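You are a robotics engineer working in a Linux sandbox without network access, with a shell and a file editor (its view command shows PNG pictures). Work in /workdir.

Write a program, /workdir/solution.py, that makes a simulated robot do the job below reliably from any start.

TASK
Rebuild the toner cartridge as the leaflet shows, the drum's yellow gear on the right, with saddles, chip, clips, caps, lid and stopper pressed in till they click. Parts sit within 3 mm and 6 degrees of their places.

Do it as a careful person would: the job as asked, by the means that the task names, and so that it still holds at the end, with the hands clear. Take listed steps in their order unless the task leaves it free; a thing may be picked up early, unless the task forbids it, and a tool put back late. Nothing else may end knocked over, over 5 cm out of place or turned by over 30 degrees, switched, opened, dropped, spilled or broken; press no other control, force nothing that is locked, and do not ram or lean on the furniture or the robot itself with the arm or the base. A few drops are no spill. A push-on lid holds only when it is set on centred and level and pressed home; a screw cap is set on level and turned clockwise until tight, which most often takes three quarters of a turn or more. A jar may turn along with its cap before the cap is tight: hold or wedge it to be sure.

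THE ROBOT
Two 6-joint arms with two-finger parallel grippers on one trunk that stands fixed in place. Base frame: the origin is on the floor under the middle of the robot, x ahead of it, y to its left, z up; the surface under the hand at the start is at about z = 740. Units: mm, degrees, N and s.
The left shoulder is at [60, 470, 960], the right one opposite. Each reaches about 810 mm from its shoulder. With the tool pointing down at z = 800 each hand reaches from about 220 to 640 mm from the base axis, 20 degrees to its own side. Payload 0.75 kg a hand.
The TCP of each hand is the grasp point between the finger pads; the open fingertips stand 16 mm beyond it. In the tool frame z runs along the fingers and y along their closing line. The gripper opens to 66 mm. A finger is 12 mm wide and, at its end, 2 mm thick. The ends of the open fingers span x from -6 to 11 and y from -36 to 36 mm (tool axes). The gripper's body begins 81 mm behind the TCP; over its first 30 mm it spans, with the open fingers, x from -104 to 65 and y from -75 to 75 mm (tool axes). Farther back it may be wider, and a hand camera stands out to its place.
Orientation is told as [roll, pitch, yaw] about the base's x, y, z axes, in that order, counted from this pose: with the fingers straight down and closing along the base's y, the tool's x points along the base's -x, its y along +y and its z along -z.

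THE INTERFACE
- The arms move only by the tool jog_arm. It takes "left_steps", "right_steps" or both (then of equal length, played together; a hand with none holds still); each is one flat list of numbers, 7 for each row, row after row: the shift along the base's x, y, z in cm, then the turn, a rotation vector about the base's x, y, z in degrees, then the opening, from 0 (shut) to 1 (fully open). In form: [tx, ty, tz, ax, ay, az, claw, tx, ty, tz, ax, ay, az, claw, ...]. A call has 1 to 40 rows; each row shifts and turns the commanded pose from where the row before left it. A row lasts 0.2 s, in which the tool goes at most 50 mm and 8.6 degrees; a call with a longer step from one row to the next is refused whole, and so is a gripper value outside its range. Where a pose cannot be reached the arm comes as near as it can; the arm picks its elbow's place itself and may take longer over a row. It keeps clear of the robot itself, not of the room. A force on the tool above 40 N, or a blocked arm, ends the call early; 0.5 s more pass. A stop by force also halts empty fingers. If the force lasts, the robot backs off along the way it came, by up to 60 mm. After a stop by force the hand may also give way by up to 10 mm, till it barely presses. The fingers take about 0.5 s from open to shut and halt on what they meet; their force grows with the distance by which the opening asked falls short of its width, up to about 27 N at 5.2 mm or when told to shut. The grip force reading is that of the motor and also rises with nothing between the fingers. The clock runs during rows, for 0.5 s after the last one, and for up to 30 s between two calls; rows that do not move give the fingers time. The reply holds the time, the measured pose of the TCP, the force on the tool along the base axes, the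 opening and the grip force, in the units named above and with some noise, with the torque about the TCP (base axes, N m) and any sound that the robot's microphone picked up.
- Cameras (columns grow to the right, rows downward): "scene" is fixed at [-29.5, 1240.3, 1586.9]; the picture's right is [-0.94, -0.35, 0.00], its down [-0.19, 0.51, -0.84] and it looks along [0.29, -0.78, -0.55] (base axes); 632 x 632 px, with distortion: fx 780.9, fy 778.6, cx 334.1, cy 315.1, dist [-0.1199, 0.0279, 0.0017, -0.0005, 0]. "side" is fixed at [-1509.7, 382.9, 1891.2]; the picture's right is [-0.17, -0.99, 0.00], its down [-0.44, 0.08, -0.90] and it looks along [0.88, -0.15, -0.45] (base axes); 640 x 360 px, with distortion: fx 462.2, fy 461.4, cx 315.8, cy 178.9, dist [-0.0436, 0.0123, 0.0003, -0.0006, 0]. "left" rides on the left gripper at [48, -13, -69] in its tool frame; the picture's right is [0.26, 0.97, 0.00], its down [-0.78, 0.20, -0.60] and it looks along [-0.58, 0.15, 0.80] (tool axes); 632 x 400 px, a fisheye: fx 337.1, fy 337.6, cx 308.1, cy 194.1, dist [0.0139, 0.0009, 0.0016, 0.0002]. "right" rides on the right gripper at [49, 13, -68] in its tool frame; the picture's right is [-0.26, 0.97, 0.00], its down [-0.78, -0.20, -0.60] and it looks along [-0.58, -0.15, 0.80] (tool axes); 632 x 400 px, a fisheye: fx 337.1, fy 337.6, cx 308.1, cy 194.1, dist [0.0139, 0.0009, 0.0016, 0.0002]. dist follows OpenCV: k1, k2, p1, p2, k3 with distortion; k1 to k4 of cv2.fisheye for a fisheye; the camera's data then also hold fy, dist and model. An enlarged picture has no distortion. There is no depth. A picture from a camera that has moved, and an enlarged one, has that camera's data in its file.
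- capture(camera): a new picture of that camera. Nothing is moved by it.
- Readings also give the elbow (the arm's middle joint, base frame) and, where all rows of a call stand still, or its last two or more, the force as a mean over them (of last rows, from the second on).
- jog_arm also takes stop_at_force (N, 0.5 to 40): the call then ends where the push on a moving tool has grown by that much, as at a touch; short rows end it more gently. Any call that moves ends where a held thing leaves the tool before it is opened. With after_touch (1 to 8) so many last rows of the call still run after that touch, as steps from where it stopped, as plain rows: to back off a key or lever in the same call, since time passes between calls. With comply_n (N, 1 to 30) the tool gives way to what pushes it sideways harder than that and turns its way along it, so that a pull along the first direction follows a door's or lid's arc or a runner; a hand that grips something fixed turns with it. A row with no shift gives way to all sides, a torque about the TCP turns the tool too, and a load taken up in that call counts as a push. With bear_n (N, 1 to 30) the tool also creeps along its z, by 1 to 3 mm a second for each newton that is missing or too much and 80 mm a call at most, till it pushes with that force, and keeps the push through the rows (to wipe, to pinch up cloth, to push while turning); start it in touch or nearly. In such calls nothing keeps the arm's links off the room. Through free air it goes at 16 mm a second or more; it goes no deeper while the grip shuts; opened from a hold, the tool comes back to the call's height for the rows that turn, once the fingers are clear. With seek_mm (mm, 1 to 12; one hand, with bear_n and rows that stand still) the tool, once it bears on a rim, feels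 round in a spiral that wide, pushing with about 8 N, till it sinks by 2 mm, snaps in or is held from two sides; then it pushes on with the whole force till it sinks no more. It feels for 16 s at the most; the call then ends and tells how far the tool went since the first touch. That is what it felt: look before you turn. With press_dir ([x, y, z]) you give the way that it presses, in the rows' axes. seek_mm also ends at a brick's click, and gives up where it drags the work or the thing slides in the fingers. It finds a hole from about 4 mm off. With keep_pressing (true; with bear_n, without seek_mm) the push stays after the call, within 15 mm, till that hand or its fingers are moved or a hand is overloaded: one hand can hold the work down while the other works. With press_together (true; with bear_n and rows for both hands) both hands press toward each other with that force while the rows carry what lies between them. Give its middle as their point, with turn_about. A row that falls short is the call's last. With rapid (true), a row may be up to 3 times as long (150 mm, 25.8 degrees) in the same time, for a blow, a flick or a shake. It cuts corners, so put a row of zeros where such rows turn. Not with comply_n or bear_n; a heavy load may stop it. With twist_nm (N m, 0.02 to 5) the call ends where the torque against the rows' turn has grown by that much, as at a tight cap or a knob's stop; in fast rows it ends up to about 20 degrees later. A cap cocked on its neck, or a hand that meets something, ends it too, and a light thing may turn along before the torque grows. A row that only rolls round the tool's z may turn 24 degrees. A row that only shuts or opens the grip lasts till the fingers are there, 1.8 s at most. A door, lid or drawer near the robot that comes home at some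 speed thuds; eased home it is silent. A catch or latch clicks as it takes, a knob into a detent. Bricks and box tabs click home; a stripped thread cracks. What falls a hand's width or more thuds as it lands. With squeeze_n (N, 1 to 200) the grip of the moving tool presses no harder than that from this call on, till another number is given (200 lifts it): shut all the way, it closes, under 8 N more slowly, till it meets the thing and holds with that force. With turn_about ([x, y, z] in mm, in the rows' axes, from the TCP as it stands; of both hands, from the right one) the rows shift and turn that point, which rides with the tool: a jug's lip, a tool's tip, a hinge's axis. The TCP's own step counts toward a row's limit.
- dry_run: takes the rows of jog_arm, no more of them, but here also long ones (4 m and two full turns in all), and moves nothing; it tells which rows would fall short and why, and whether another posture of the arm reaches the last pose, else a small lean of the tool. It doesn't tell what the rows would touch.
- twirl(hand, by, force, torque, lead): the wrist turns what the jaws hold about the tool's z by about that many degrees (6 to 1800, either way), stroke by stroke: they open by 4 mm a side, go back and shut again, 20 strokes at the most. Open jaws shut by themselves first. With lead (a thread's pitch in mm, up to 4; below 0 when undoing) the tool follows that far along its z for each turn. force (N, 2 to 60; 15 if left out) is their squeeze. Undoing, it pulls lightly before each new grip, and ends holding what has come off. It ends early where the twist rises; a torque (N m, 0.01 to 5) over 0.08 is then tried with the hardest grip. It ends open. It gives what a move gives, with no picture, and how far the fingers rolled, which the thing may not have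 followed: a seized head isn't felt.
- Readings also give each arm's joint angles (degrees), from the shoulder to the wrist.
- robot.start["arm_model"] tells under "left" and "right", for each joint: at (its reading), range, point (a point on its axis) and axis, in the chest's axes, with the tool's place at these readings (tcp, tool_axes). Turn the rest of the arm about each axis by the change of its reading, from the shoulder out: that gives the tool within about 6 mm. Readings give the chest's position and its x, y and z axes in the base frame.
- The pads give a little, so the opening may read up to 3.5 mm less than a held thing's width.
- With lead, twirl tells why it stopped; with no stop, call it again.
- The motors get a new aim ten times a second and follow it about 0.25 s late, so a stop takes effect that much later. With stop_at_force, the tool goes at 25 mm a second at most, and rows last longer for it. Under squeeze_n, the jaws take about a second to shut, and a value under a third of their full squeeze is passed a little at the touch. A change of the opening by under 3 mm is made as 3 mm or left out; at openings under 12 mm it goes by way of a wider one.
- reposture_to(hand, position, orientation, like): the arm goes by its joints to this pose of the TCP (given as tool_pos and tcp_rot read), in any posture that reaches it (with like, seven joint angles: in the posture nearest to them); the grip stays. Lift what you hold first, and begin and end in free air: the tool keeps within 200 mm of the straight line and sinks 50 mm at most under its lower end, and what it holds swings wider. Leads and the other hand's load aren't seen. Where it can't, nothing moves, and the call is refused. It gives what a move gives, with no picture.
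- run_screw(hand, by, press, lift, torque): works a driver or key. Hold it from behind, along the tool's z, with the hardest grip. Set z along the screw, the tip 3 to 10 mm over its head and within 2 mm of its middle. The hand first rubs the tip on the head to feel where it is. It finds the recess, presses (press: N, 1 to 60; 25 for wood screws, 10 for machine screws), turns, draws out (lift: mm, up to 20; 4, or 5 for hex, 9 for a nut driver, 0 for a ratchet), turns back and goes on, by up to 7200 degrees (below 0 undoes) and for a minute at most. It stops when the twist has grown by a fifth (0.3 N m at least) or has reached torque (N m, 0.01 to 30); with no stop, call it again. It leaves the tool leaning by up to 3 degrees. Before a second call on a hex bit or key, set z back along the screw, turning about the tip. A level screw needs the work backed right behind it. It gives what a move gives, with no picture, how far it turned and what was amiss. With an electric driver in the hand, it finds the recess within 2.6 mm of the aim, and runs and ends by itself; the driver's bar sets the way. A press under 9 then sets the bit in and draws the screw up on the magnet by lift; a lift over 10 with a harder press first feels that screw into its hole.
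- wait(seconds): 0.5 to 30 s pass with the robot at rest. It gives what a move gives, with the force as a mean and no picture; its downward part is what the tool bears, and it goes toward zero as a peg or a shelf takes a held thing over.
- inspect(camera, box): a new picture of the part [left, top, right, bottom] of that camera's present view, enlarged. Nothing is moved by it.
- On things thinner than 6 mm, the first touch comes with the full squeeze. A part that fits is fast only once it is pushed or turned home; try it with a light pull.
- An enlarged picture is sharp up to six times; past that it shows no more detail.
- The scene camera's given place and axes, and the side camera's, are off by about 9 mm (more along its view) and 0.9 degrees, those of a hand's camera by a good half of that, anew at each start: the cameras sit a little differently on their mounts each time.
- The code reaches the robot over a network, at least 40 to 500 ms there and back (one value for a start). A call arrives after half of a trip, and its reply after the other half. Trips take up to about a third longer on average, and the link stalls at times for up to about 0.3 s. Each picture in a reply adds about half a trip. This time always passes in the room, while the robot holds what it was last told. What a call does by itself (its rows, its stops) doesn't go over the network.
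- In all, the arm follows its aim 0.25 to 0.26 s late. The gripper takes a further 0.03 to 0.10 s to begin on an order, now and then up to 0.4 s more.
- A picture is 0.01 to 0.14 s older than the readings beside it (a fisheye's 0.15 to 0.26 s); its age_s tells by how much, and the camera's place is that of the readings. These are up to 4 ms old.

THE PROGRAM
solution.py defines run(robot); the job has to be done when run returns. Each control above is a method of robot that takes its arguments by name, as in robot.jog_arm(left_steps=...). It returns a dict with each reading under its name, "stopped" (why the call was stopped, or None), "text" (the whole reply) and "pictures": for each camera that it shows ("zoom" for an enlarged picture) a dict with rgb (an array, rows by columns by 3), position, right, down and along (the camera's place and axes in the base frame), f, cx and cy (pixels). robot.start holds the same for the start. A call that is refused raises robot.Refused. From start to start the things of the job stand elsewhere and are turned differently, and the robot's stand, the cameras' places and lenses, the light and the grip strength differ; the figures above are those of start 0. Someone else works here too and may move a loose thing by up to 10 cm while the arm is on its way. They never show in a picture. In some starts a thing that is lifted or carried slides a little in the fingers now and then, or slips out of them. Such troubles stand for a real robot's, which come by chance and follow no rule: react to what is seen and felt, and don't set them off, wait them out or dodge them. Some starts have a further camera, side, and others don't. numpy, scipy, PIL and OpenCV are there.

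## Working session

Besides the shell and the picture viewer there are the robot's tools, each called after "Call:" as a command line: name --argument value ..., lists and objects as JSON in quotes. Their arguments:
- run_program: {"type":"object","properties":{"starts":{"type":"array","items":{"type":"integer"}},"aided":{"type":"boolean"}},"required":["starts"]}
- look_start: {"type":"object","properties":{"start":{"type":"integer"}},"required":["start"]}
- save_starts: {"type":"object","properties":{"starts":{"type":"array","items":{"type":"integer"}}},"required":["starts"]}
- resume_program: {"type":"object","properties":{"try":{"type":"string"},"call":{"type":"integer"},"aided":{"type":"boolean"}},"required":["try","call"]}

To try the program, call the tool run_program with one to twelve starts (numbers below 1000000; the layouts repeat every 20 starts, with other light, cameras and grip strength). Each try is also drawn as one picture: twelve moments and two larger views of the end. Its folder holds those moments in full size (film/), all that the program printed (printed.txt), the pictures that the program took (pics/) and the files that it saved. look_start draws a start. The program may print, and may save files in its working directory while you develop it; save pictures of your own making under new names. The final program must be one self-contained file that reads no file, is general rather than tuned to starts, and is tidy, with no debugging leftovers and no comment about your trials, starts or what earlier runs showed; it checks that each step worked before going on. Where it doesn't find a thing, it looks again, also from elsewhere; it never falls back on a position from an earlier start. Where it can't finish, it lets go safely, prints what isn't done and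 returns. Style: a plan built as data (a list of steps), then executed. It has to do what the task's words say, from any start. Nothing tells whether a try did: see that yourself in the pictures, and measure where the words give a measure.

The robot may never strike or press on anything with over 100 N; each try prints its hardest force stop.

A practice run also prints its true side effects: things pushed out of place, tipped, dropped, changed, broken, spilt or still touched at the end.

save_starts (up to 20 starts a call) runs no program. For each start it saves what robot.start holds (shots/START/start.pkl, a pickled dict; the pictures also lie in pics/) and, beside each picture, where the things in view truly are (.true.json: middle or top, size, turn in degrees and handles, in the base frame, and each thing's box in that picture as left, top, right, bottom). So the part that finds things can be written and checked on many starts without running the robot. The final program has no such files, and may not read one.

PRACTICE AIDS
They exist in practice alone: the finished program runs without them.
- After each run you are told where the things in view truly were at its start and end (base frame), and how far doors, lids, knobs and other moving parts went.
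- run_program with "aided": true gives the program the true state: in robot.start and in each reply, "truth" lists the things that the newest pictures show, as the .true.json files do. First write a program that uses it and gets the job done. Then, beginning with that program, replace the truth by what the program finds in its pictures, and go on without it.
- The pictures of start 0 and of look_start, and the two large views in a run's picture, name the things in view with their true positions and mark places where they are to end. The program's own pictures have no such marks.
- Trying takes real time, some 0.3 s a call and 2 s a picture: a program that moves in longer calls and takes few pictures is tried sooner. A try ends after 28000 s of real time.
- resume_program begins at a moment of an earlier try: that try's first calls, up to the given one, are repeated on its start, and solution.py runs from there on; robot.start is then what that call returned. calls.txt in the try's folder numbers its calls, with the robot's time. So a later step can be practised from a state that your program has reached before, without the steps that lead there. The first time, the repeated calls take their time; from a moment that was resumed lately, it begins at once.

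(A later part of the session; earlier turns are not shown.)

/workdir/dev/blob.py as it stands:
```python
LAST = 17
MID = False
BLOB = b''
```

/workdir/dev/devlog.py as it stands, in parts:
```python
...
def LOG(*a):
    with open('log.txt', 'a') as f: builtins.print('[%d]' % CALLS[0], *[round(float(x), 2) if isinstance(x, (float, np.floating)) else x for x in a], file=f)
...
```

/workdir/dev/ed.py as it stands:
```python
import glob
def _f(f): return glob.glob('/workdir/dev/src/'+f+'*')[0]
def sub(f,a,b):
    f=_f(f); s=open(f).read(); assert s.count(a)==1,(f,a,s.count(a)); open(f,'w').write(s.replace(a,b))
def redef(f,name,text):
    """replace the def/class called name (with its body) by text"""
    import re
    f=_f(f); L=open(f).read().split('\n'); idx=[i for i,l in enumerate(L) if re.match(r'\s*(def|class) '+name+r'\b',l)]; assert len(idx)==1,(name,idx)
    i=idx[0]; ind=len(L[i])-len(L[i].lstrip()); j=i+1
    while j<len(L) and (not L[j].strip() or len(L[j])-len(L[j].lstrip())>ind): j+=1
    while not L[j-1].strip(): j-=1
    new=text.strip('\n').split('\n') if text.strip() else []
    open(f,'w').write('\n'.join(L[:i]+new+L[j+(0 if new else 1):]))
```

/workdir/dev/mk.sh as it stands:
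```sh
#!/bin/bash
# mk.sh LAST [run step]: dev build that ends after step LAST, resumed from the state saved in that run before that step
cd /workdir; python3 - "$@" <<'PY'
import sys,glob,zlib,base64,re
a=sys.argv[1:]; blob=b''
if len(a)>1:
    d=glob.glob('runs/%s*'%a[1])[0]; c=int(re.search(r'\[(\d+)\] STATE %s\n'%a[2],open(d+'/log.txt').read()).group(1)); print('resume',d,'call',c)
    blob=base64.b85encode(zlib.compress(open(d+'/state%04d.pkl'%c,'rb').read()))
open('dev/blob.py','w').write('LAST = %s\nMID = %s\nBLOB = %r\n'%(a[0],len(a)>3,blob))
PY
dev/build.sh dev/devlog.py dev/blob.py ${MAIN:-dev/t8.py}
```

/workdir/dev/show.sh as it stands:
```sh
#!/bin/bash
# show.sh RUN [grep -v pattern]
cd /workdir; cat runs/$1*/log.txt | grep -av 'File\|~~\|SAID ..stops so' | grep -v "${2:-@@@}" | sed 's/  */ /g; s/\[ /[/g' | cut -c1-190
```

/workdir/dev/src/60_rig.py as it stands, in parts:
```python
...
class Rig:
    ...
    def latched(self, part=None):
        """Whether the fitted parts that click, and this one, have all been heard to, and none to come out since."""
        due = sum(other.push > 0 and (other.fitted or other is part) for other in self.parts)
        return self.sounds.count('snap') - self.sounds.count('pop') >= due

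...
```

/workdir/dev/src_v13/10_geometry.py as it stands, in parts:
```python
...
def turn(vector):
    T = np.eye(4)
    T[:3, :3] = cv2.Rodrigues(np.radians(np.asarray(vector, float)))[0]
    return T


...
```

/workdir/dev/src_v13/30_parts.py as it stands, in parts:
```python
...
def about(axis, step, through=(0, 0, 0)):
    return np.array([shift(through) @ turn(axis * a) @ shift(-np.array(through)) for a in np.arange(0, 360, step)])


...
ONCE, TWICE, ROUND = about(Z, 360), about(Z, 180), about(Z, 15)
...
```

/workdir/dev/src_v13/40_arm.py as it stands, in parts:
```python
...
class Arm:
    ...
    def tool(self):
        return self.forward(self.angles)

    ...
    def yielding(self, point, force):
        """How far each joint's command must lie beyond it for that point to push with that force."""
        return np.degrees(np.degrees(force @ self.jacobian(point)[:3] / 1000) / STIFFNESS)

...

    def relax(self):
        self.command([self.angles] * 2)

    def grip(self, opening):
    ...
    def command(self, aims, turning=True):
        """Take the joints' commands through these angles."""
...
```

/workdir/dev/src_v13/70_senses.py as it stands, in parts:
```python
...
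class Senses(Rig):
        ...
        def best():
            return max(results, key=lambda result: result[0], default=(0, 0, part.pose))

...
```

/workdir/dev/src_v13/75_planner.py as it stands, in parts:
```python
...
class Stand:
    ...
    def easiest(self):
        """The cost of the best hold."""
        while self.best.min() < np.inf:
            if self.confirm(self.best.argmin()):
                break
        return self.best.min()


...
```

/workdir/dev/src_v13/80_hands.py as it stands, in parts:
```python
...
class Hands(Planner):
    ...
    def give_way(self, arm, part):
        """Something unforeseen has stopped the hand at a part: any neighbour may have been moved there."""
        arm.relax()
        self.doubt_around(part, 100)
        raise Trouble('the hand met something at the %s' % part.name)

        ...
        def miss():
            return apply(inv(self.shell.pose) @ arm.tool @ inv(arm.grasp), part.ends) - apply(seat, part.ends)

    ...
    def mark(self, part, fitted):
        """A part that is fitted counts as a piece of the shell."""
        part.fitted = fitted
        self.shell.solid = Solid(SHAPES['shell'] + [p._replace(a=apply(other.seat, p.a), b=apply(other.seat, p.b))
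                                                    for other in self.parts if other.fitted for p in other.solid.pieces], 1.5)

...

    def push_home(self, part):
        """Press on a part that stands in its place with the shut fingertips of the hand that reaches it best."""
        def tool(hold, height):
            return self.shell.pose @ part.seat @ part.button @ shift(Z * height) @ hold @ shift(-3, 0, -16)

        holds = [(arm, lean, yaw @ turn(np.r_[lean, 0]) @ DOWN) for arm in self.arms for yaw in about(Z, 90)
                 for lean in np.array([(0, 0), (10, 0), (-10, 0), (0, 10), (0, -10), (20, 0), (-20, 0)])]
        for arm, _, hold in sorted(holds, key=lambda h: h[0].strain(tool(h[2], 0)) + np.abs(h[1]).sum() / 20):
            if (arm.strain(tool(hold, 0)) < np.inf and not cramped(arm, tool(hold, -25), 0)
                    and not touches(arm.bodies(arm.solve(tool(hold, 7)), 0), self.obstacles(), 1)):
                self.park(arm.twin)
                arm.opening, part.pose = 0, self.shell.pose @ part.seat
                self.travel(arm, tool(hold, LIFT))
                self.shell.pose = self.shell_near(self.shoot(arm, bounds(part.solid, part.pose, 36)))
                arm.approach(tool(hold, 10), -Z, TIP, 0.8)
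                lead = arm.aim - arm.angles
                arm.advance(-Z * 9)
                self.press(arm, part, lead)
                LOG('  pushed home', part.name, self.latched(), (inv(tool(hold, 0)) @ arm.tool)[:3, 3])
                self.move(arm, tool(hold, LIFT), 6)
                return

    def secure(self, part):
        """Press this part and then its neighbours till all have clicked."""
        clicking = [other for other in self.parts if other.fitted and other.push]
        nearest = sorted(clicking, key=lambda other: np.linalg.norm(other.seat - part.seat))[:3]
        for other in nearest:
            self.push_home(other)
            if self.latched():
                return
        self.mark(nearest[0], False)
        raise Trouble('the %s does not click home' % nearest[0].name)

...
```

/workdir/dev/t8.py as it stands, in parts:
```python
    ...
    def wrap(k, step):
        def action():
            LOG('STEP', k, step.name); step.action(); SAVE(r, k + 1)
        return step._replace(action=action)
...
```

```bash
cd /workdir; cat dev/src/75_planner.py; cat dev/devlog.py dev/t8.py
```

```text
# ---------------------------------------------------------------- choosing how to take a thing and where to leave it

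PLAY, BACK, LIFT = 7.0, 45.0, 50.0
TRANSFER_COST = 1.5

Grasps = namedtuple('Grasps', 'poses tips widths costs')
# An arm takes a thing at one pose and leaves it at another; grasp is the tool's pose in the thing's frame.
Transfer = namedtuple('Transfer', 'arm grasp width start end final')


@cache
def grasps_of(kind):
    """All the ways to hold a kind of thing: poses and fingertip corners by symmetry and grasp."""
    poses, widths, costs = [], [], []
    angles = 7.5 * (np.arange(-6, 7) if kind.long else np.arange(48))
    depths, thing = ((0, 0.5), (2, 0.25), (4.5, 0.05), (8, 0)), [Body(kind.solid, np.eye(4))]
    for (middle, closing, width), angle, (depth, shallow) in product(kind.grips, angles, depths):
        tip = shift(middle) @ turn(Z * 90 * closing[0]) @ turn(Y * (180 + angle)) @ shift(Z * depth)
        for pose in tip @ TWICE @ shift(-3, 0, -16):
            if (depth > 2 or not kind.long) and not touches(fingers(pose @ shift(Z * 1.2), width + 1), thing):
                poses.append(pose)
                widths.append(width)
                costs.append(shallow + (middle[0] / 70) ** 2 + 0.2 * (width != kind.grips[0][2]))
    corners = np.array([[(x, k * (width + PLAY) / 2, 16, 1) for x in (-1.8, 7.8) for k in (-1, 1)] for width in widths])
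    poses = kind.same[:, None] @ np.array(poses)
    return Grasps(poses, poses[..., :3, :] @ corners.transpose(0, 2, 1), widths, np.array(costs))


def cramped(arm, tool, gap):
    """Whether the robot would hold the hand back from that pose, to keep it off its own platform."""
    return touches(arm.bodies(arm.solve(tool), gap), [PLATFORM], 20)


class Stand:
    """A pose at which a thing may be taken or left, and what each hold (an arm and a grasp) costs there."""

    def __init__(self, arms, kind, pose, around, tight=False, detour=0.0):
        self.arms, self.pose, self.around, self.tight = arms, pose, around, tight
        self.grasps, self.checked = grasps_of(kind), set()
        up = pose[2, :3]
        lean = np.degrees(np.arccos(np.clip(-self.grasps.poses[..., :3, 2] @ up, -1, 1)))
        usable = (lean < 56) & ((up @ self.grasps.tips).min(-1) + pose[2, 3] > TABLE + 1.2)
        tools = pose @ self.grasps.poses[usable]
        glance = np.degrees(np.arccos(np.clip(tools[:, 2, :3] @ (0.47, 0, -0.88), -1, 1)))
        awkward = (1.0 if tight else 0.6) * ((lean[usable] / 45) ** 2 + np.maximum(glance / 35 - 1.2, 0) ** 2)
        self.costs = np.full((len(arms), *usable.shape), np.inf, 'f4')
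        for arm, costs in zip(arms, self.costs):
            strains = arm.strain(np.array([tools, shift(Z * LIFT) @ tools, tools @ shift(-Z * BACK)]))
            costs[usable] = awkward + (1, 0.2, 0.2) @ strains
        self.costs += self.grasps.costs + detour / 2000
        self.best = self.costs.min(1).ravel()

    def shun(self, transfers):
        """Make holds dear that are like those of these transfers."""
        for transfer in transfers:
            apart = np.linalg.norm((self.grasps.poses - transfer.grasp) / (1, 1, 1, 30), axis=(-2, -1)).min(0)
            self.costs[self.arms.index(transfer.arm)] += np.exp(-(apart / 0.6) ** 2)
        self.best = self.costs.min(1).ravel()

    def choice(self, hold):
        """The indices of the arm, the best symmetry and the grasp."""
        k, g = divmod(hold, len(self.grasps.widths))
        return k, self.costs[k, :, g].argmin(), g

    def confirm(self, hold):
        """Whether the hand has room for that hold. If it has none, or little to spare, the choice is struck out or made dear."""
        choice = k, s, g = self.choice(hold)
        if choice in self.checked:
            return True
        self.checked.add(choice)
        arm, tool, width = self.arms[k], self.pose @ self.grasps.poses[s, g], self.grasps.widths[g]
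        play, near = (2, 0.3) if self.tight else (PLAY, 1)
        close = shift(-Z * 1.5 * self.tight) @ tool, tool @ shift(-Z * 12), shift(Z * 12) @ tool
        far = tool @ shift(-Z * BACK), shift(Z * LIFT) @ tool

        def crowded(poses, margin):
            return any(touches(arm.bodies(arm.solve(pose), width + play), self.around, margin) for pose in poses)

        extra = np.inf if crowded(close + far, near) else 3 * crowded(far, 8)
        if extra < np.inf and self.tight:
            extra += 4 * cramped(arm, shift(-Z * 25) @ tool, width)
            extra += 0.8 * touches(fingers(tool @ shift(Z * 3), width + 4), self.around)
            extra += 0.3 * sum(touches(fingers(shift(Z * margin) @ tool, width + 6), self.around, margin) for margin in (2, 4))
        elif extra < np.inf:
            extra += 1.2 * cramped(arm, tool, width + 12)
        self.costs[choice] += extra
        self.best[hold] = self.costs[k, :, g].min()
        return not extra

    def easiest(self):
        """The cost of the best hold."""
        while self.best.min() < np.inf:
            if self.confirm(self.best.argmin()):
                break
        return self.best.min()


def cheapest_chain(start, spots, end, direct):
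    """The cost and the (stand, hold) pairs of the best way from start to end, over three spots at most."""
    table = np.array([spot.best for spot in spots])
    while True:
        onward, links = [end.best], []
        for _ in range(3 if spots else 0):
            take = table + onward[-1]
            leave = table + (take.min(1) + TRANSFER_COST)[:, None]
            onward.append(leave.min(0))
            links.append((leave, take))
        totals = start.best + np.array(onward)
        totals[0] += 0 if direct else np.inf
        stops, hold = np.unravel_index(totals.argmin(), totals.shape)
        if totals.min() == np.inf:
            return np.inf, []
        chain, visited = [(start, hold)], []
        for leave, take in links[:stops][::-1]:
            k = leave[:, hold].argmin()
            chain += [(spots[k], hold), (spots[k], take[k].argmin())]
            hold = take[k].argmin()
            visited.append(k)
        chain.append((end, hold))
        if all(stand.confirm(hold) for stand, hold in chain[::-1]):
            return totals.min(), chain
        for k in visited:
            table[k] = spots[k].best


class Planner(Senses):
    """The rig, able to work out how a thing gets to its place."""

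    def workplace(self):
        """Where the shell should stand for both arms to reach all of it, facing the robot as in the leaflet;
        as it is, if that is nearly as good. One that has to be turned round goes a little toward the arm that will do so."""
        def cost(place):
            track = self.track(place)
            ends = [self.rack, *(part for part in self.parts if part.kind.long and not part.fitted)]
            off = np.array([place[0, 3] - depth, abs(place[1, 3]) - aside, heading(place[:, 0]) + 90]) / (16, 50, 10)
            return off @ off + sum(20 if part is self.rack else 4 for part in ends if touches([part.body], track, 8))

        pose = self.shell.pose
        depth, aside = max(405, self.edge + 125), 30 * (heading(pose[:, 0]) > 0)
        best = min((shift(depth + x, y, TABLE) @ turn(Z * -90) for x in (-10, 0, 10, 20) for y in range(-110, 111, 10)), key=cost)
        return pose if cost(pose) < cost(best) + 2 else best

    def stopover(self, place):
        """Where the shell slides on its way to a place: right there, or to where it is lifted and turned round."""
        return place if place[:, 0] @ self.shell.pose[:, 0] > 0 else spun(place, apply(place, self.shell.solid.middle), 180)

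    def track(self, place):
        """The room that the shell takes on its way to a place."""
        step = step_between(self.shell.pose, self.stopover(place))
        poses = [nudge(self.shell.pose, step * share) for share in np.linspace(0, 1, 4)]
        return [Body(FOOTPRINT, pose) for pose in poses + [place]]

    def spots(self, part):
        """Poses on the free table at which a part may be put down."""
        kind, around = part.kind, self.things([part]) + self.background + self.track(self.place)
        cells = np.array([(x, y, TABLE + 3) for x in np.arange(self.edge + 28, 600, 15) for y in range(-480, 481, 15)
                          if np.hypot(x - 60, abs(y) - 470) < 680])
        room, chosen = clearance(cells, around), []
        for k in np.argsort(-np.minimum(room, 40) + np.abs(cells[:, 1]) / 20):
            if room[k] > 28 and len(chosen) < 30 and all(np.linalg.norm(cells[k] - other) > 50 for other in chosen):
                chosen.append(cells[k])
        lying_so = [rest for rest in kind.rests[2:] if (kind.same[:, :3, :3] @ rest[2, :3] @ part.pose[2, :3]).max() > 0.95]
        rests = kind.rests[:1 if kind.long else 2] + lying_so
        poses = [shift(*cell[:2], 0) @ pose for cell in chosen for rest in rests for pose in kind.turnings(rest, 22.5)]
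        return [pose for pose in poses if self.free(part, pose, around, 15)]

    def free(self, part, pose, around, margin):
        """Whether a part would lie well within the table's edge there, and clear of the things around."""
        return bounds(part.solid, pose)[:, 0].min() > self.edge + 10 and not touches([Body(part.solid, pose)], around, margin)

    def next_transfer(self, part, direct):
        """The first transfer on the best way from where a part lies to its seat, by way of the table unless direct; or None."""
        kind, shell = part.kind, self.place
        around = self.obstacles([part])
        start = Stand(self.arms, kind, part.pose, around, tight=touches([part.body], [Body(FOOTPRINT, self.shell.pose)]))
        by_then = around if direct else FURNITURE + [Body(self.shell.solid, shell)]
        end = Stand(self.arms, kind, shift(Z * part.drop) @ shell @ part.seat, by_then, tight=True)
        for stand in (start, end):
            stand.shun(part.failed)
        cost, chain = cheapest_chain(start, [], end, direct)
        if cost > TRANSFER_COST + 1:
            ends = np.array([start.pose[:2, 3], end.pose[:2, 3]])
            spots = [Stand(self.arms, kind, pose, around, detour=np.linalg.norm(ends - pose[:2, 3], axis=1).sum())
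                     for pose in self.spots(part)]
            cost, chain = cheapest_chain(start, spots, end, direct)
        LOG('plan', kind.name, cost, ' '.join('%s(%d,%d,up%d)%d°w%d=%.1f' % ('LR'[s.choice(h)[0]], *s.pose[:2, 3], np.abs(s.pose[2, :3]).argmax(), round(np.degrees(np.arccos(min(1, -(s.pose @ s.grasps.poses[s.choice(h)[1:]])[2, 2])))), s.grasps.widths[s.choice(h)[2]], s.best[h]) for s, h in chain))
        return self.transfer_of(kind, chain) if chain else None

    def transfer_of(self, kind, chain):
        (start, hold), (end, _) = chain[:2]
        (k, s, g), (_, t, _) = start.choice(hold), end.choice(hold)
        grasp = start.grasps.poses[s, g]
        pose = end.pose @ kind.same[t] @ inv(kind.same[s])
        return Transfer(self.arms[k], grasp, start.grasps.widths[g], start.pose, pose, len(chain) == 2)
import pickle, time, traceback, os, builtins
np.set_printoptions(precision=2, suppress=True, linewidth=220)
CALLS = [0]
def LOG(*a):
    with open('log.txt', 'a') as f: builtins.print('[%d]' % CALLS[0], *[round(float(x), 2) if isinstance(x, (float, np.floating)) else x for x in a], file=f)
def _plain(o):
    if isinstance(o, View):
        names = {id(k.solid): n for n, k in KINDS.items()}; names.update({id(globals()[n]): n for n in ('FINGER', 'PALM', 'UPPER_LINK', 'FORE_LINK')})
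        return dict(shot=True, lens={k: (cv2.imencode('.png', v)[1] if k == 'rgb' else v) for k, v in o.lens.items()}, camera=o.camera, screens=[(names.get(id(b.solid)) or len(b.solid.pieces), b.pose, b.margin) for b in o.screens])
    return [_plain(x) for x in o] if isinstance(o, (list, tuple)) else o
def DUMP(tag, o):
    with open('dump.pkl', 'ab') as f: pickle.dump((tag, CALLS[0], _plain(o)), f)
class Counted:
    def __init__(s, robot): s.r = robot; s.start = robot.start; s.Refused = robot.Refused
    def __getattr__(s, name):
        def call(**k):
            CALLS[0] += 1
            reply = getattr(s.r, name)(**k)
            said = SAID(reply) if name == 'jog_arm' else [l for l in reply['text'].split('\n') if 'heard' in l]
            if said: LOG('    SAID', said)
            return reply
        return call
def SAID(reply): return [l for l in reply['text'].split('\n') if not l.startswith(('left', 'right', 'time_s', 'chest', 'head', 'stops so far'))]
import io, zlib, base64
def _statics():
    d = {('kind', n): k for n, k in KINDS.items()}; d.update({('solid', n): k.solid for n, k in KINDS.items()}); d['unknown'] = UNKNOWN.solid
    return d
def SAVE(rig, step):
    ids = {id(v): k for k, v in _statics().items()}; ids[id(rig.robot)] = 'robot'
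    class P(pickle.Pickler):
        def persistent_id(s, o):
            if id(o) in ids: return ids[id(o)]
            if isinstance(o, Solid): return ('pieces', [tuple(p) for p in o.pieces])
            if isinstance(o, np.ndarray) and o.ndim == 3 and o.dtype == 'u1': return ('zeros', o.shape)
    plain = dict(rig={k: v for k, v in vars(rig).items() if k not in ('arms', 'parts', 'shell', 'rack', 'background', 'under_way')}, background=[tuple(b) for b in rig.background],
                 arms=[{k: v for k, v in vars(a).items() if k not in ('twin', 'held', 'reply')} for a in rig.arms], parts=[(p.pose, p.fitted, p.sure) for p in [rig.shell, rig.rack, *rig.parts]], step=step, calls=CALLS[0])
    b = io.BytesIO(); P(b).dump(plain); open('state%04d.pkl' % CALLS[0], 'wb').write(b.getvalue()); LOG('STATE', step)
def RESTORE(cls, robot, blob):
    class U(pickle.Unpickler):
        def persistent_load(s, k):
            if k == 'robot': return robot
            if k[0] == 'pieces': return Solid([Piece(*p) for p in k[1]], 200)
            if k[0] == 'zeros': return np.zeros(k[1], 'u1')
            return _statics()[k]
    s = U(io.BytesIO(blob)).load(); start = robot.start
    robot.start = dict(pictures=dict(left=None, right=None), **{h + k: v for h in ('left', 'right') for k, v in (('_tcp_rot', [0, 0, 0]), ('_tool_pos', [300, 0, 900]), ('_finger_gap', 66))})
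    rig = cls(robot, leaflet()); vars(rig).update(s['rig']); rig.background = [Body(*b) for b in s['background']]
    for a, v in zip(rig.arms, s['arms']): vars(a).update(v); a.sounds = rig.sounds
    for p, v in zip([rig.shell, rig.rack, *rig.parts], s['parts']): p.pose, p.fitted, p.sure = v
    for p in rig.parts:
        if p.fitted: rig.shell.solid = rig.shell.solid; PIECES = rig.shell.solid.pieces + [q._replace(a=apply(p.seat, q.a), b=apply(p.seat, q.b)) for q in p.solid.pieces]; rig.shell.solid = type('S', (), dict(pieces=PIECES))
    if any(p.fitted for p in rig.parts): rig.shell.solid = Solid(rig.shell.solid.pieces, 1.5)
    for a, v in zip(rig.arms, s['arms']):
        if v.get('aim') is None: a.aim = a.angles
    CALLS[0] = s['calls']; return rig, s['step']
import builtins
def print(*a):
    LOG('TROUBLE' if ':' in str(a[0]) else 'END', *a)
    if not str(a[0]).startswith('fit'): builtins.print(str(a[0])[:100])
def run(robot):
    t = time.process_time(); robot = Counted(robot)
    r, first = RESTORE(Hands, robot, zlib.decompress(base64.b85decode(BLOB))) if BLOB else (Hands(robot, leaflet()), 0)
    if BLOB and MID:
        for a in r.arms: a.note(robot.start); a.aim = a.angles; a.opening = min(a.gap, FULL_GAP)
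        r.shell.sure = False
    def wrap(k, step):
        def action():
            LOG('STEP', k, step.name); step.action(); SAVE(r, k + 1)
        return step._replace(action=action)
    plan = [wrap(k, s) for k, s in enumerate(plan_for(r))]
    try: execute(plan[first:LAST + 1] + plan[max(LAST + 1, len(plan) - 1):], r)
    except Exception: LOG('CRASH', traceback.format_exc()[-900:]); builtins.print(traceback.format_exc()[-300:])
    LOG('cpu', time.process_time() - t)
```

```bash
cd /workdir; for f in $(grep -l "TROUBLE.*left the tool" runs/04*/log.txt runs/05*/log.txt); do echo "== $f"; grep -A14 "TROUBLE.*left the tool" $f | grep -v "fits\|matches" | cut -c1-150 | head -14; tail -3 $f | grep END; done
```

```text
== runs/040_start48/log.txt
[930] TROUBLE fit the clip: the right arm was stopped: stopped in row 9 (right hand): the held thing left the tool; the commanded pose is now the meas
[935] STEP 15 fit the clip
[937] find shell 0.66 [-3.15 -4.55  1.15  0.15  0.45  0.25]
[939]   recognise clip 0.79 0.19 [ 342.54 -113.92  813.42] [-0. -0.  1.] -1
[939] workplace [397.12 -12.65 740.  ] [397.12 -12.65 740.  ]
[939] plan clip 1.32 L(342,-113,up2)30°w13=0.6 L(348,-124,up2)30°w13=0.8
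[944]   last look clip 0.81 [ 8.31 -1.27 -0.45 -0.01 -0.02  1.92]
[944]   take clip left 25 [ 7.98 -1.27 -0.45 -0.01 -0.02  1.92]
[945]     approach 1 0.3
[946]     close in -0.2 [-0.23 -0.14 -0.15]
[950] TROUBLE fit the clip: the fingers missed the clip
== runs/042_start46/log.txt
[661] TROUBLE fit the wiper: the right arm was stopped: stopped in row 9 (right hand): the held thing left the tool; the commanded pose is now the mea
[667] STEP 10 fit the wiper
[670] find shell 0.68 [0.47 0.45 1.   0.41 0.3  0.01]
[672]   recognise wiper 1.11 0.67 [ 333.44 -514.59  746.  ] [ 0. -0.  1.] -56
[672] workplace [403.43 -69.6  740.  ] [403.43 -69.6  740.  ]
[672] plan wiper 0.17 R(329,-517,up2)7°w1=0.1 R(354,-68,up2)8°w1=0.1
[677]   last look wiper 1.01 [-0.63  2.53 -1.4  -0.04  0.06 -0.05]
[677]   take wiper right 13.6 [-0.61  2.55 -1.39 -0.04  0.06 -0.05]
[1026] END The cartridge is rebuilt.
== runs/044_start78/log.txt
[575] TROUBLE fit the developer roller: the right arm was stopped: stopped in row 7 (right hand): the held thing left the tool; the commanded pose is 
[580] STEP 6 fit the developer roller
[583] find shell 0.68 [-4.25 -0.29  1.36  0.16  0.09 -0.34]
[586]   recognise developer roller 0.44 0.44 [366.49   6.44 747.  ] [-0.  0.  1.] -91
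== runs/046_start79/log.txt
[451] TROUBLE fit the charge roller: the left arm was stopped: stopped in row 10 (left hand): the held thing left the tool; the commanded pose is now 
[457] STEP 5 fit the charge roller
[460] find shell 0.66 [ 0.05  0.18  0.08 -0.03 -0.2  -0.01]
[462]   recognise charge roller 1.29 1.29 [371.4  455.03 746.  ] [ 0. -0.  1.] 69
[462] workplace [405.71  29.43 740.  ] [405.71  29.43 740.  ]
[462] TROUBLE fit the charge roller: no grasp takes the charge roller from where it lies to its place
[464] STEP 5 fit the charge roller
[466] find shell 0.64 [-0.44 -0.28 -0.14 -0.11 -0.14  0.05]
[466] workplace [405.27  29.15 740.  ] [405.27  29.15 740.  ]
[466] TROUBLE fit the charge roller: no grasp takes the charge roller from where it lies to its place
== runs/049_start89/log.txt
[328] TROUBLE fit the chip: the left arm was stopped: stopped in row 8 (left hand): the held thing left the tool; the commanded pose is now the measur
[334] STEP 2 fit the chip
[337] find shell 0.74 [-0.62  0.08 -0.27 -0.01  0.15  0.19]
[339]   recognise chip 0.68 0.08 [342.76  57.52 750.95] [ 0.  0. -1.] 90
[1055] END The cartridge is rebuilt.
== runs/051_start109/log.txt
[918] TROUBLE fit the cover: the right arm was stopped: stopped in row 11 (right hand): the held thing left the tool; the commanded pose is now the me
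[924] STEP 16 fit the cover
[927] find shell 0.68 [ 0.49  0.07  1.34  0.25  0.22 -0.  ]
[929]   recognise cover 1.4 1.4 [ 552.85 -320.9   744.8 ] [-0. -0.  1.] -80
[929] background {-240: 730, -210: 730, -180: 710, -150: 710, -120: 710, -90: 710, -60: 710, -30: 690, 0: 690, 30: 690, 60: 690, 90: 670, 120: 670, 15
[929] plan cover 0.58 R(552,-320,up2)0°w48=0.3 R(396,-7,up2)0°w48=0.3
[931]   last look cover 1.36 [ 2.1   0.33 -0.25  0.1  -0.    0.05]
[931]   take cover right 60 [ 2.08  0.29 -0.2   0.1  -0.    0.05]
[935]     approach 4 0.63
[979] END The cartridge is rebuilt.
== runs/056_start142/log.txt
[863] TROUBLE fit the cover: the right arm was stopped: stopped in row 18 (right hand): the held thing left the tool; the commanded pose is now the me
[869] STEP 16 fit the cover
[872] find shell 0.61 [0.92 0.81 0.08 0.08 0.23 0.09]
[874]   recognise cover 1.37 1.37 [ 672.53 -423.62  744.8 ] [0. 0. 1.] 31
[874] background {-290: 710, -260: 710, -230: 710, -200: 710, -170: 710, -140: 710, -110: 710, -80: 710, -50: 710, -20: 710, 10: 710, 40: 710, 70: 710
[874] plan cover 0.64 R(672,-423,up2)8°w48=0.3 R(400,-89,up2)8°w48=0.3
[876]   last look cover 1.4 [-0.42  0.18  0.86 -0.05  0.06 -0.16]
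[876]   take cover right 60 [-0.45  0.29  0.91 -0.05  0.06 -0.16]
[879]     approach 3 1.03
[923] END The cartridge is rebuilt.
== runs/059_start168/log.txt
[678] TROUBLE fit the wiper: the right arm was stopped: stopped in row 10 (right hand): the held thing left the tool; the commanded pose is now the me
[684] STEP 10 fit the wiper
[688] find shell 0.64 [-0.02  0.32  0.89  0.07 -0.33 -0.01]
[690]   recognise wiper 0.97 0.6 [ 351.6  -391.68  746.  ] [-0. -0.  1.] -116
[690] background {-280: 730, -250: 710, -220: 710, -190: 710, -160: 710, -130: 710, -90: 710, -60: 710, -30: 690, 0: 690, 30: 690, 60: 690, 90: 690}
[690] plan wiper 0.28 R(347,-389,up2)0°w1=0.2 R(354,-8,up2)0°w1=0.1
[692]   last look wiper 1.03 [-1.24 -2.01 -2.11  0.01  0.05  0.2 ]
[692]   take wiper right 13.6 [-1.23 -2.05 -2.1   0.01  0.05  0.2 ]
[693]     approach 1 0.72
--
[939] TROUBLE fit the cover: the right arm was stopped: stopped in row 10 (right hand): the held thing left the tool; the commanded pose is now the me
[944] STEP 16 fit the cover
[947] find shell 0.58 [ 0.11 -0.12  1.15  0.15  0.37 -0.07]
[949]   recognise cover 0.31 0.31 [ 671.35 -384.51  744.8 ] [-0. -0.  1.] -30
[1011] END The cartridge is rebuilt.
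```

```bash
cd /workdir; for f in $(grep -l "heard:.*pop" runs/04[4-9]*/log.txt runs/05*/log.txt); do echo "== $f"; grep -B4 -A3 "heard:.*pop" $f | grep -v "fits\|matches\|shell \|in hand" | cut -c1-130; done
```

```text
== runs/044_start68/log.txt
[805]     press 8 [ 0.    0.38 -2.5 ] [-0.9 -2.8  9.8] 51.3
[806]     SAID ['heard: snap']
[806]     press 12 [ 0.09  0.38 -3.5 ] [ 0.5 -1.3 11.4] 51.3
[806]   pressed True [-0.69 -0.26  0.45 -0.69 -0.26  0.45]
[807]     SAID ['heard: pop']
== runs/044_start71/log.txt
[801]     press 8 [-1.27 -0.76 -4.49] [-6.3 -7.5  9.5] 51.2
[802]     SAID ['heard: snap']
[802]     press 12 [-0.77 -0.46 -5.59] [-3.7 -3.3 12.6] 51.2
[802]   pressed True [ 0.32 -0.8   0.38  0.32 -0.8   0.38]
[803]     SAID ['heard: pop']
--
[836]     press 8 [ 0.47 -0.04 -3.02] [-3.3  2.1  8.5] 51.2
[837]     SAID ['heard: snap']
[837]     press 12 [ 0.42 -0.05 -3.89] [-5.7  6.5 14.4] 51.2
[837]   pressed True [-0.14  0.23 -0.4  -0.14  0.23 -0.4 ]
[838]     SAID ['heard: pop']
== runs/046_start74/log.txt
[733]     press 8 [-1.03 -0.46 -4.92] [-6.  -6.5  9.7] 51.2
[734]     SAID ['heard: snap']
[734]     press 12 [-0.64 -0.53 -5.78] [ 3.6  2.6 13. ] 51.2
[734]   pressed True [-0.25  0.15  0.2  -0.25  0.15  0.2 ]
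[735]     SAID ['heard: pop']
== runs/049_start87/log.txt
[851]     press 8 [ 0.13  0.29 -4.32] [ 1.  -0.3  8.6] 51.4
[852]     SAID ['heard: snap']
[852]     press 12 [ 0.16  0.51 -5.11] [-0.6 -1.3 11.7] 51.4
[852]   pressed True [-0.08  0.65  0.36 -0.08  0.65  0.36]
[853]     SAID ['heard: pop']
== runs/050_start93/log.txt
[805]     press 4 [-0.51 -0.02 -2.88] [-1.8  2.3  3.5] 51.1
[806]     SAID ['heard: snap']
[806]     press 8 [-0.38 -0.08 -4.33] [-6.5  6.9 10. ] 51.1
[806]   pressed True [ 0.03 -0.01 -0.11  0.03 -0.01 -0.11]
[807]     SAID ['heard: pop']
== runs/051_start105/log.txt
[786]     press 4 [ 0.41 -0.33 -2.87] [-1.3 -1.   4.5] 51.4
[787]     SAID ['heard: snap']
[787]     press 8 [ 0.53 -0.15 -4.04] [-1.6 -3.1 11.8] 51.4
[787]   pressed True [ 0.35  0.58 -0.11  0.35  0.58 -0.11]
[788]     SAID ['heard: pop']
== runs/051_start123/log.txt
[426]     press 12 [ 0.86 -0.24 -1.98] [ 2.8 -3.3 13. ] 13.0
[427]     SAID ['heard: snap']
[427]     press 16 [ 0.59 -0.08 -2.65] [ 6.4 -7.  15. ] 13.0
[427]   pressed True [ 0.09  0.15 -0.35  0.09  0.15 -0.35]
[428]     SAID ['heard: pop']
== runs/053_start113/log.txt
[769]     press 8 [-0.55 -0.33 -5.14] [3.4 1.5 8.5] 51.1
[770]     SAID ['heard: snap']
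[770]     press 12 [-0.24 -0.22 -6.01] [-2.6 -5.3 13.1] 51.1
[770]   pressed True [-0.5   0.02  0.03 -0.5   0.02  0.03]
[771]     SAID ['heard: pop']
== runs/056_start150/log.txt
[410]     press 8 [ 0.34 -0.11 -2.16] [-5.6  5.4 13.6] 13.2
[411]     SAID ['heard: snap']
[411]     press 12 [ 1.09 -0.82 -3.02] [-1.7 -0.3 18.5] 13.0
[411]   pressed True [1.26 1.63 0.16 1.26 1.63 0.16]
[412]     SAID ['heard: pop']
== runs/059_start156/log.txt
[701]     press 8 [ 0.36 -0.63 -5.79] [-7.1 -8.4 10. ] 51.2
[702]     SAID ['heard: snap']
[702]     press 12 [ 0.28 -0.67 -6.92] [-6.2 -9.6 14.3] 51.2
[702]   pressed True [-0.1  -0.26 -0.26 -0.1  -0.26 -0.26]
[703]     SAID ['heard: pop']
== runs/059_start162/log.txt
[408]     press 12 [ 1.31  1.05 -3.43] [-5.1 -6.7 18.3] 13.1
[409]     SAID ['heard: snap']
[409]     press 16 [ 1.21  1.18 -3.73] [-2.2 -1.2 23.9] 13.1
[409]   pressed True [-1.33  1.17 -0.32 -1.33  1.17 -0.32]
[410]     SAID ['heard: pop']
```

```bash
cd /workdir; cp -r dev/src dev/src_v14; python3 - <<'E'
exec(open('/workdir/dev/ed.py').read())
sub('40','''    def relax(self):
        self.command([self.angles] * 2)
''','''    def relax(self, push=0):
        """Stop straining, but for a downward push in N that keeps the hand from springing up."""
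        self.command([self.angles + self.yielding(self.tool[:3, 3], -Z * push)] * 2)
''')
sub('80','''            arm.relax()
            if part.push and self.latched(part):''','''            arm.relax(6 if part.push else 0)
            LOG('  relaxed', miss().ravel()[:3], np.array(arm.reply[arm.hand + '_contact_force']))
            if part.push and self.latched(part):''')
sub('80','''    def push_home(self, part):
        """Press on a part that stands in its place with the shut fingertips of the hand that reaches it best."""''','''    def push_home(self, part, yaws):
        """Press on a part that stands in its place with the shut fingertips, turned whichever of these ways is easiest."""''')
sub('80','for yaw in about(Z, 90)\n','for yaw in yaws\n')
sub('80','''        for other in nearest:
            self.push_home(other)
''','''        for other, yaws in product(nearest, (TWICE, turn(Z * 90) @ TWICE)):
            self.push_home(other, yaws)
''')
E
dev/mk.sh 4 059_start162 4; cat dev/sh.sh; cat dev/build.sh
```

```text
resume runs/059_start162 call 386
2236 solution.py
#!/bin/bash
# sh.sh RUN LO HI
cd /workdir; dev/show.sh $1 'matches\|fits\|solved\|calib\|workplace' | awk -F'[][]' -v a=$2 -v b=$3 '$2>=a && $2<=b' | cut -c1-${W:-150}
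#!/bin/bash
# build.sh [extra files]: concatenates the sources into solution.py
cd /workdir; python3 - "$@" <<'PY'
import glob,sys
open('solution.py','w').write('\n\n\n'.join(open(f).read().strip('\n') for f in sorted(glob.glob('dev/src/*.py'))+sys.argv[1:])+'\n')
PY
python3 -m py_compile solution.py && wc -l solution.py; rm -rf __pycache__
```

Call:
resume_program --try "059_start162" --call 386

```text
start 162: the program ran to its end; ended at 1506 s after 52 calls; force stops 0; side effects: none; picture: runs/060_start162/film.png
truly, at the start (base frame, mm): cartridge shell middle [539.0, -137.0, 763.0], turned -107.0 degrees; charge roller middle [437.0, 168.0, 762.0], turned -83.0 degrees; toner auger middle [488.0, 174.0, 763.0], turned -83.0 degrees; developer roller middle [540.0, 180.0, 763.0], turned -83.0 degrees; imaging drum middle [635.0, 256.0, 752.0], turned -58.0 degrees; drum wiper middle [327.0, -387.0, 746.0], turned 87.0 degrees; drum cover middle [659.0, -421.0, 745.0], turned 28.0 degrees; white roller saddle middle [331.0, 6.0, 746.0], turned 166.0 degrees; wiper clip middle [352.0, -107.0, 746.0], turned 167.0 degrees; bearing cap middle [311.0, -92.0, 746.0], turned -7.0 degrees; blue roller saddle middle [401.0, -31.0, 747.0], turned -80.0 degrees; wiper clip middle [392.0, -230.0, 746.0], turned 140.0 degrees; bearing cap middle [340.0, -163.0, 746.0], turned -7.0 degrees; counter chip middle [395.0, -87.0, 744.0], turned 68.0 degrees; hopper lid middle [446.0, -470.0, 750.0], turned -83.0 degrees; hopper stopper middle [380.0, -360.0, 750.0], turned -96.0 degrees
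truly, at the end (base frame, mm): cartridge shell middle [392.0, -82.0, 763.0], turned -91.0 degrees; charge roller middle [321.0, 146.0, 746.0], turned 67.0 degrees; toner auger middle [489.0, 174.0, 763.0], turned -83.0 degrees; developer roller middle [540.0, 180.0, 763.0], turned -83.0 degrees; imaging drum middle [635.0, 256.0, 752.0], turned -58.0 degrees; drum wiper middle [327.0, -387.0, 746.0], turned 87.0 degrees; drum cover middle [659.0, -421.0, 745.0], turned 28.0 degrees; white roller saddle middle [375.0, 26.0, 751.0], turned -89.0 degrees; wiper clip middle [300.0, -245.0, 746.0], turned -148.0 degrees; bearing cap middle [311.0, -92.0, 746.0], turned -7.0 degrees; blue roller saddle middle [372.0, -190.0, 751.0], turned 89.0 degrees; wiper clip middle [301.0, -185.0, 746.0], turned 140.0 degrees; bearing cap middle [272.0, -4.0, 750.0], turned -23.0 degrees; counter chip middle [333.0, -11.0, 755.0], turned 88.0 degrees; hopper lid middle [446.0, -470.0, 750.0], turned -83.0 degrees; hopper stopper middle [380.0, -360.0, 750.0], turned -96.0 degrees
The cartridge is rebuilt.
```

```bash
cd /workdir; W=150 dev/sh.sh 060_start162 400 480; python3 - <<'E'
import glob,pickle
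d=glob.glob('/workdir/runs/059_start162*')[0]
E
ls runs/059_start162/*.pkl; grep -n "STATE" runs/059_start168/log.txt | tr '\n' ' '
```

```text
[401] shell [0.7 0.44 -0.46 -0.12 -0.05 0.06]
[401] in hand blue saddle 0.78 [0.16 0.02 -0.33 0.12 0.16 0.12] 13.1 True
[401] joint 0.71 0.77 [0.73 0.6 -0.44 -0.27 -0.06 -0.02]
[402] observer False 
[404] shell [-0.17 0. 0.01 -0.01 -0.05 0.12]
[404] in hand blue saddle 0.84 [1.23 -0.12 1.12 0.76 -1.35 0.08] 13.1 True
[404] joint 0.69 0.83 [-0.14 0.06 0.04 0.02 -0.08 0.11]
[409] approach 5 0.65
[410] down (0, 0) [-0.02 -0.34 3.55 -0.02 -0.34 3.55]
[411] press 4 [0.08 0.11 0. ] [-3. -2.9 7.7] 13.1
[412] press 8 [0.29 0.21 -0.1 ] [-3.5 -2.1 14.3] 13.1
[413] press 12 [0.51 0.2 -0.11] [-3.8 -2.6 19.2] 13.1
[414] press 16 [0.84 0.52 0.09] [-4. -2.8 24.2] 13.1
[415] press 20 [2.16 1.98 -0.43] [-2.8 -1.5 28.2] 13.1
[416] press 24 [2.78 2.1 -1.53] [-4.4 -4.1 29.4] 13.1
[417] press 28 [2.99 1.55 -3.73] [-3.8 -3.1 35. ] 13.2
[417] pressed False [-1.65 2.7 -0.23 -1.65 2.7 -0.23]
[418] relaxed [-1.89 2.71 -0.44] [0. 0.7 7.7]
[420] shell [2.24 2.95 -0.23 -0.04 -0.02 0.19]
[420] in hand blue saddle 0.88 [0.43 0. -1.99 0.12 -16.61 -0.13] 13.1 True
[420] joint 0.67 0.91 [2.24 3.09 0.1 0.06 -0. 0.16]
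[420] rests [0.42 0.13 2.13 0.42 0.13 2.13]
[426] find shell 0.69 [-1.22 -0.78 -0.1 -0.19 -0.2 -0.66]
[431] approach 2 0.35
[433] press 4 [-1.8 -2.08 -3.76] [2. 0.5 2.9] 0.0
[434] press 8 [-1.73 -1.99 -5.54] [0. 0.3 11.8] 0.0
[435] SAID ['heard: snap']
[435] press 12 [-1.74 -2.4 -6.55] [0.6 0.4 16.5] 0.0
[435] pushed home blue saddle True [2.38 1.09 6.06]
[436] STATE 5
[436] STEP 17 draw the hands back
[438] STATE 18
[438] END The cartridge is rebuilt.
[438] cpu 9.73
runs/059_start162/dump.pkl
runs/059_start162/state0076.pkl
runs/059_start162/state0146.pkl
runs/059_start162/state0350.pkl
runs/059_start162/state0386.pkl
runs/059_start162/state0973.pkl
62:[81] STATE 1 174:[150] STATE 2 336:[343] STATE 3 373:[385] STATE 4 425:[440] STATE 5 473:[488] STATE 6 523:[533] STATE 7 575:[580] STATE 8 630:[624] STATE 9 675:[668] STATE 10 743:[728] STATE 11 784:[765] STATE 12 839:[825] STATE 13 877:[858] STATE 14 916:[892] STATE 15 955:[927] STATE 16 1040:[1007] STATE 17 1044:[1011] STATE 18 
```

```bash
cd /workdir; python3 - <<'E'
s=open('dev/t8.py').read()
if 'PRE' not in s:
    s=s.replace("    def wrap(k, step):","    if 'PRE' in globals(): PRE(r)\n    def wrap(k, step):")
    open('dev/t8.py','w').write(s)
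E
cat > dev/pre.sh <<'E'
#!/bin/bash
# pre.sh FILE LAST RUN STEP [mid]: dev build with a hook that runs before the plan
cd /workdir; f=$1; shift; dev/mk.sh "$@"; cat $f >> dev/blob.py; dev/build.sh dev/devlog.py dev/blob.py dev/t8.py
E
chmod +x dev/pre.sh
cat > dev/h1.py <<'E'
def PRE(r):
    r.mark(r.parts[2], True); r.sounds += ['snap', 'pop']
E
dev/pre.sh dev/h1.py 4 059_start162 4 mid; sed -n 412,420p runs/059_start162/calls.txt
```

```text
resume runs/059_start162 call 386
2237 solution.py
2239 solution.py
412 1435.2 s inspect
413 1437.2 s jog_arm
414 1440.0 s jog_arm
415 1442.8 s jog_arm
416 1448.1 s jog_arm
417 1449.7 s jog_arm
418 1449.7 s inspect
419 1459.0 s jog_arm
420 1461.2 s jog_arm
```

Call:
resume_program --try "059_start162" --call 415

```text
start 162: the program ran to its end; ended at 1583 s after 36 calls; force stops 1, the hardest at 55 N; side effects: none; picture: runs/061_start162/film.png
truly, at the start (base frame, mm): cartridge shell middle [539.0, -137.0, 763.0], turned -107.0 degrees; charge roller middle [437.0, 168.0, 762.0], turned -83.0 degrees; toner auger middle [488.0, 174.0, 763.0], turned -83.0 degrees; developer roller middle [540.0, 180.0, 763.0], turned -83.0 degrees; imaging drum middle [635.0, 256.0, 752.0], turned -58.0 degrees; drum wiper middle [327.0, -387.0, 746.0], turned 87.0 degrees; drum cover middle [659.0, -421.0, 745.0], turned 28.0 degrees; white roller saddle middle [331.0, 6.0, 746.0], turned 166.0 degrees; wiper clip middle [352.0, -107.0, 746.0], turned 167.0 degrees; bearing cap middle [311.0, -92.0, 746.0], turned -7.0 degrees; blue roller saddle middle [401.0, -31.0, 747.0], turned -80.0 degrees; wiper clip middle [392.0, -230.0, 746.0], turned 140.0 degrees; bearing cap middle [340.0, -163.0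, 746.0], turned -7.0 degrees; counter chip middle [395.0, -87.0, 744.0], turned 68.0 degrees; hopper lid middle [446.0, -470.0, 750.0], turned -83.0 degrees; hopper stopper middle [380.0, -360.0, 750.0], turned -96.0 degrees
truly, at the end (base frame, mm): cartridge shell middle [403.0, -149.0, 763.0], turned -52.0 degrees; charge roller middle [321.0, 146.0, 746.0], turned 67.0 degrees; toner auger middle [489.0, 174.0, 763.0], turned -83.0 degrees; developer roller middle [540.0, 180.0, 763.0], turned -83.0 degrees; imaging drum middle [635.0, 256.0, 752.0], turned -58.0 degrees; drum wiper middle [327.0, -387.0, 746.0], turned 87.0 degrees; drum cover middle [659.0, -421.0, 745.0], turned 28.0 degrees; white roller saddle middle [322.0, -75.0, 751.0], turned -51.0 degrees; wiper clip middle [300.0, -245.0, 746.0], turned -148.0 degrees; bearing cap middle [284.0, -118.0, 746.0], turned -24.0 degrees; blue roller saddle middle [454.0, -246.0, 751.0], turned 127.0 degrees; wiper clip middle [301.0, -185.0, 746.0], turned 140.0 degrees; bearing cap middle [272.0, -4.0, 750.0], turned -23.0 degrees; counter chip middle [313.0, -130.0, 756.0], turned 125.0 degrees; hopper lid middle [446.0, -470.0, 750.0], turned -83.0 degrees; hopper stopper middle [380.0, -360.0, 750.0], turned -96.0 degrees
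The cartridge is rebuilt.
```

```bash
cd /workdir; W=170 dev/sh.sh 061_start162 380 480
```

```text
[386] STEP 4 fit the blue saddle
[389] SAID ['stopped in row 10 (right hand): the force on the tool passed its limit at 55 N (the readings are from after the stop); the commanded pose is now the measured
[389] TROUBLE fit the blue saddle: the right arm was stopped: stopped in row 10 (right hand): the force on the tool passed its limit at 55 N (the readings are from after 
[392] STEP 4 fit the blue saddle
[394] find shell 0.13 [20.48 -10.69 -1.48 -1.36 -0.96 0.41]
[410] find shell 0.65 [1.65 3.41 0.04 -0.06 0.04 -0.88]
[416] approach 4 0.31
[418] press 4 [-1.81 -0.96 -4.68] [1.5 1.1 3.7] 0.0
[419] SAID ['heard: snap']
[419] press 8 [-1.73 -1.18 -5.85] [1.5 0.7 13.5] 0.0
[419] pushed home blue saddle True [0.19 -1.8 5.85]
[420] STATE 5
[420] STEP 17 draw the hands back
[422] STATE 18
[422] END The cartridge is rebuilt.
[422] cpu 7.8
```

```bash
cd /workdir; sed -i 's/    CALLS\[0\] = s\[.calls.\]; return rig/    robot.start = start; CALLS[0] = s["calls"]; return rig/' dev/devlog.py; tail -2 dev/devlog.py; dev/pre.sh dev/h1.py 4 059_start162 4 mid
```

```text
        if v.get('aim') is None: a.aim = a.angles
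    robot.start = start; CALLS[0] = s["calls"]; return rig, s['step']
resume runs/059_start162 call 386
2237 solution.py
2239 solution.py
```

Call:
resume_program --try "059_start162" --call 415

```text
start 162: the program ran to its end; ended at 1486 s after 14 calls; force stops 0; side effects: none; picture: runs/062_start162/film.png
truly, at the start (base frame, mm): cartridge shell middle [539.0, -137.0, 763.0], turned -107.0 degrees; charge roller middle [437.0, 168.0, 762.0], turned -83.0 degrees; toner auger middle [488.0, 174.0, 763.0], turned -83.0 degrees; developer roller middle [540.0, 180.0, 763.0], turned -83.0 degrees; imaging drum middle [635.0, 256.0, 752.0], turned -58.0 degrees; drum wiper middle [327.0, -387.0, 746.0], turned 87.0 degrees; drum cover middle [659.0, -421.0, 745.0], turned 28.0 degrees; white roller saddle middle [331.0, 6.0, 746.0], turned 166.0 degrees; wiper clip middle [352.0, -107.0, 746.0], turned 167.0 degrees; bearing cap middle [311.0, -92.0, 746.0], turned -7.0 degrees; blue roller saddle middle [401.0, -31.0, 747.0], turned -80.0 degrees; wiper clip middle [392.0, -230.0, 746.0], turned 140.0 degrees; bearing cap middle [340.0, -163.0, 746.0], turned -7.0 degrees; counter chip middle [395.0, -87.0, 744.0], turned 68.0 degrees; hopper lid middle [446.0, -470.0, 750.0], turned -83.0 degrees; hopper stopper middle [380.0, -360.0, 750.0], turned -96.0 degrees
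truly, at the end (base frame, mm): cartridge shell middle [391.0, -85.0, 763.0], turned -91.0 degrees; charge roller middle [321.0, 146.0, 746.0], turned 67.0 degrees; toner auger middle [489.0, 174.0, 763.0], turned -83.0 degrees; developer roller middle [540.0, 180.0, 763.0], turned -83.0 degrees; imaging drum middle [635.0, 256.0, 752.0], turned -58.0 degrees; drum wiper middle [327.0, -387.0, 746.0], turned 87.0 degrees; drum cover middle [659.0, -421.0, 745.0], turned 28.0 degrees; white roller saddle middle [373.0, 23.0, 751.0], turned -89.0 degrees; wiper clip middle [300.0, -245.0, 746.0], turned -148.0 degrees; bearing cap middle [311.0, -92.0, 746.0], turned -7.0 degrees; blue roller saddle middle [371.0, -193.0, 751.0], turned 88.0 degrees; wiper clip middle [301.0, -185.0, 746.0], turned 140.0 degrees; bearing cap middle [272.0, -4.0, 750.0], turned -23.0 degrees; counter chip middle [332.0, -14.0, 755.0], turned 88.0 degrees; hopper lid middle [446.0, -470.0, 750.0], turned -83.0 degrees; hopper stopper middle [380.0, -360.0, 750.0], turned -96.0 degrees
The cartridge is rebuilt.
```

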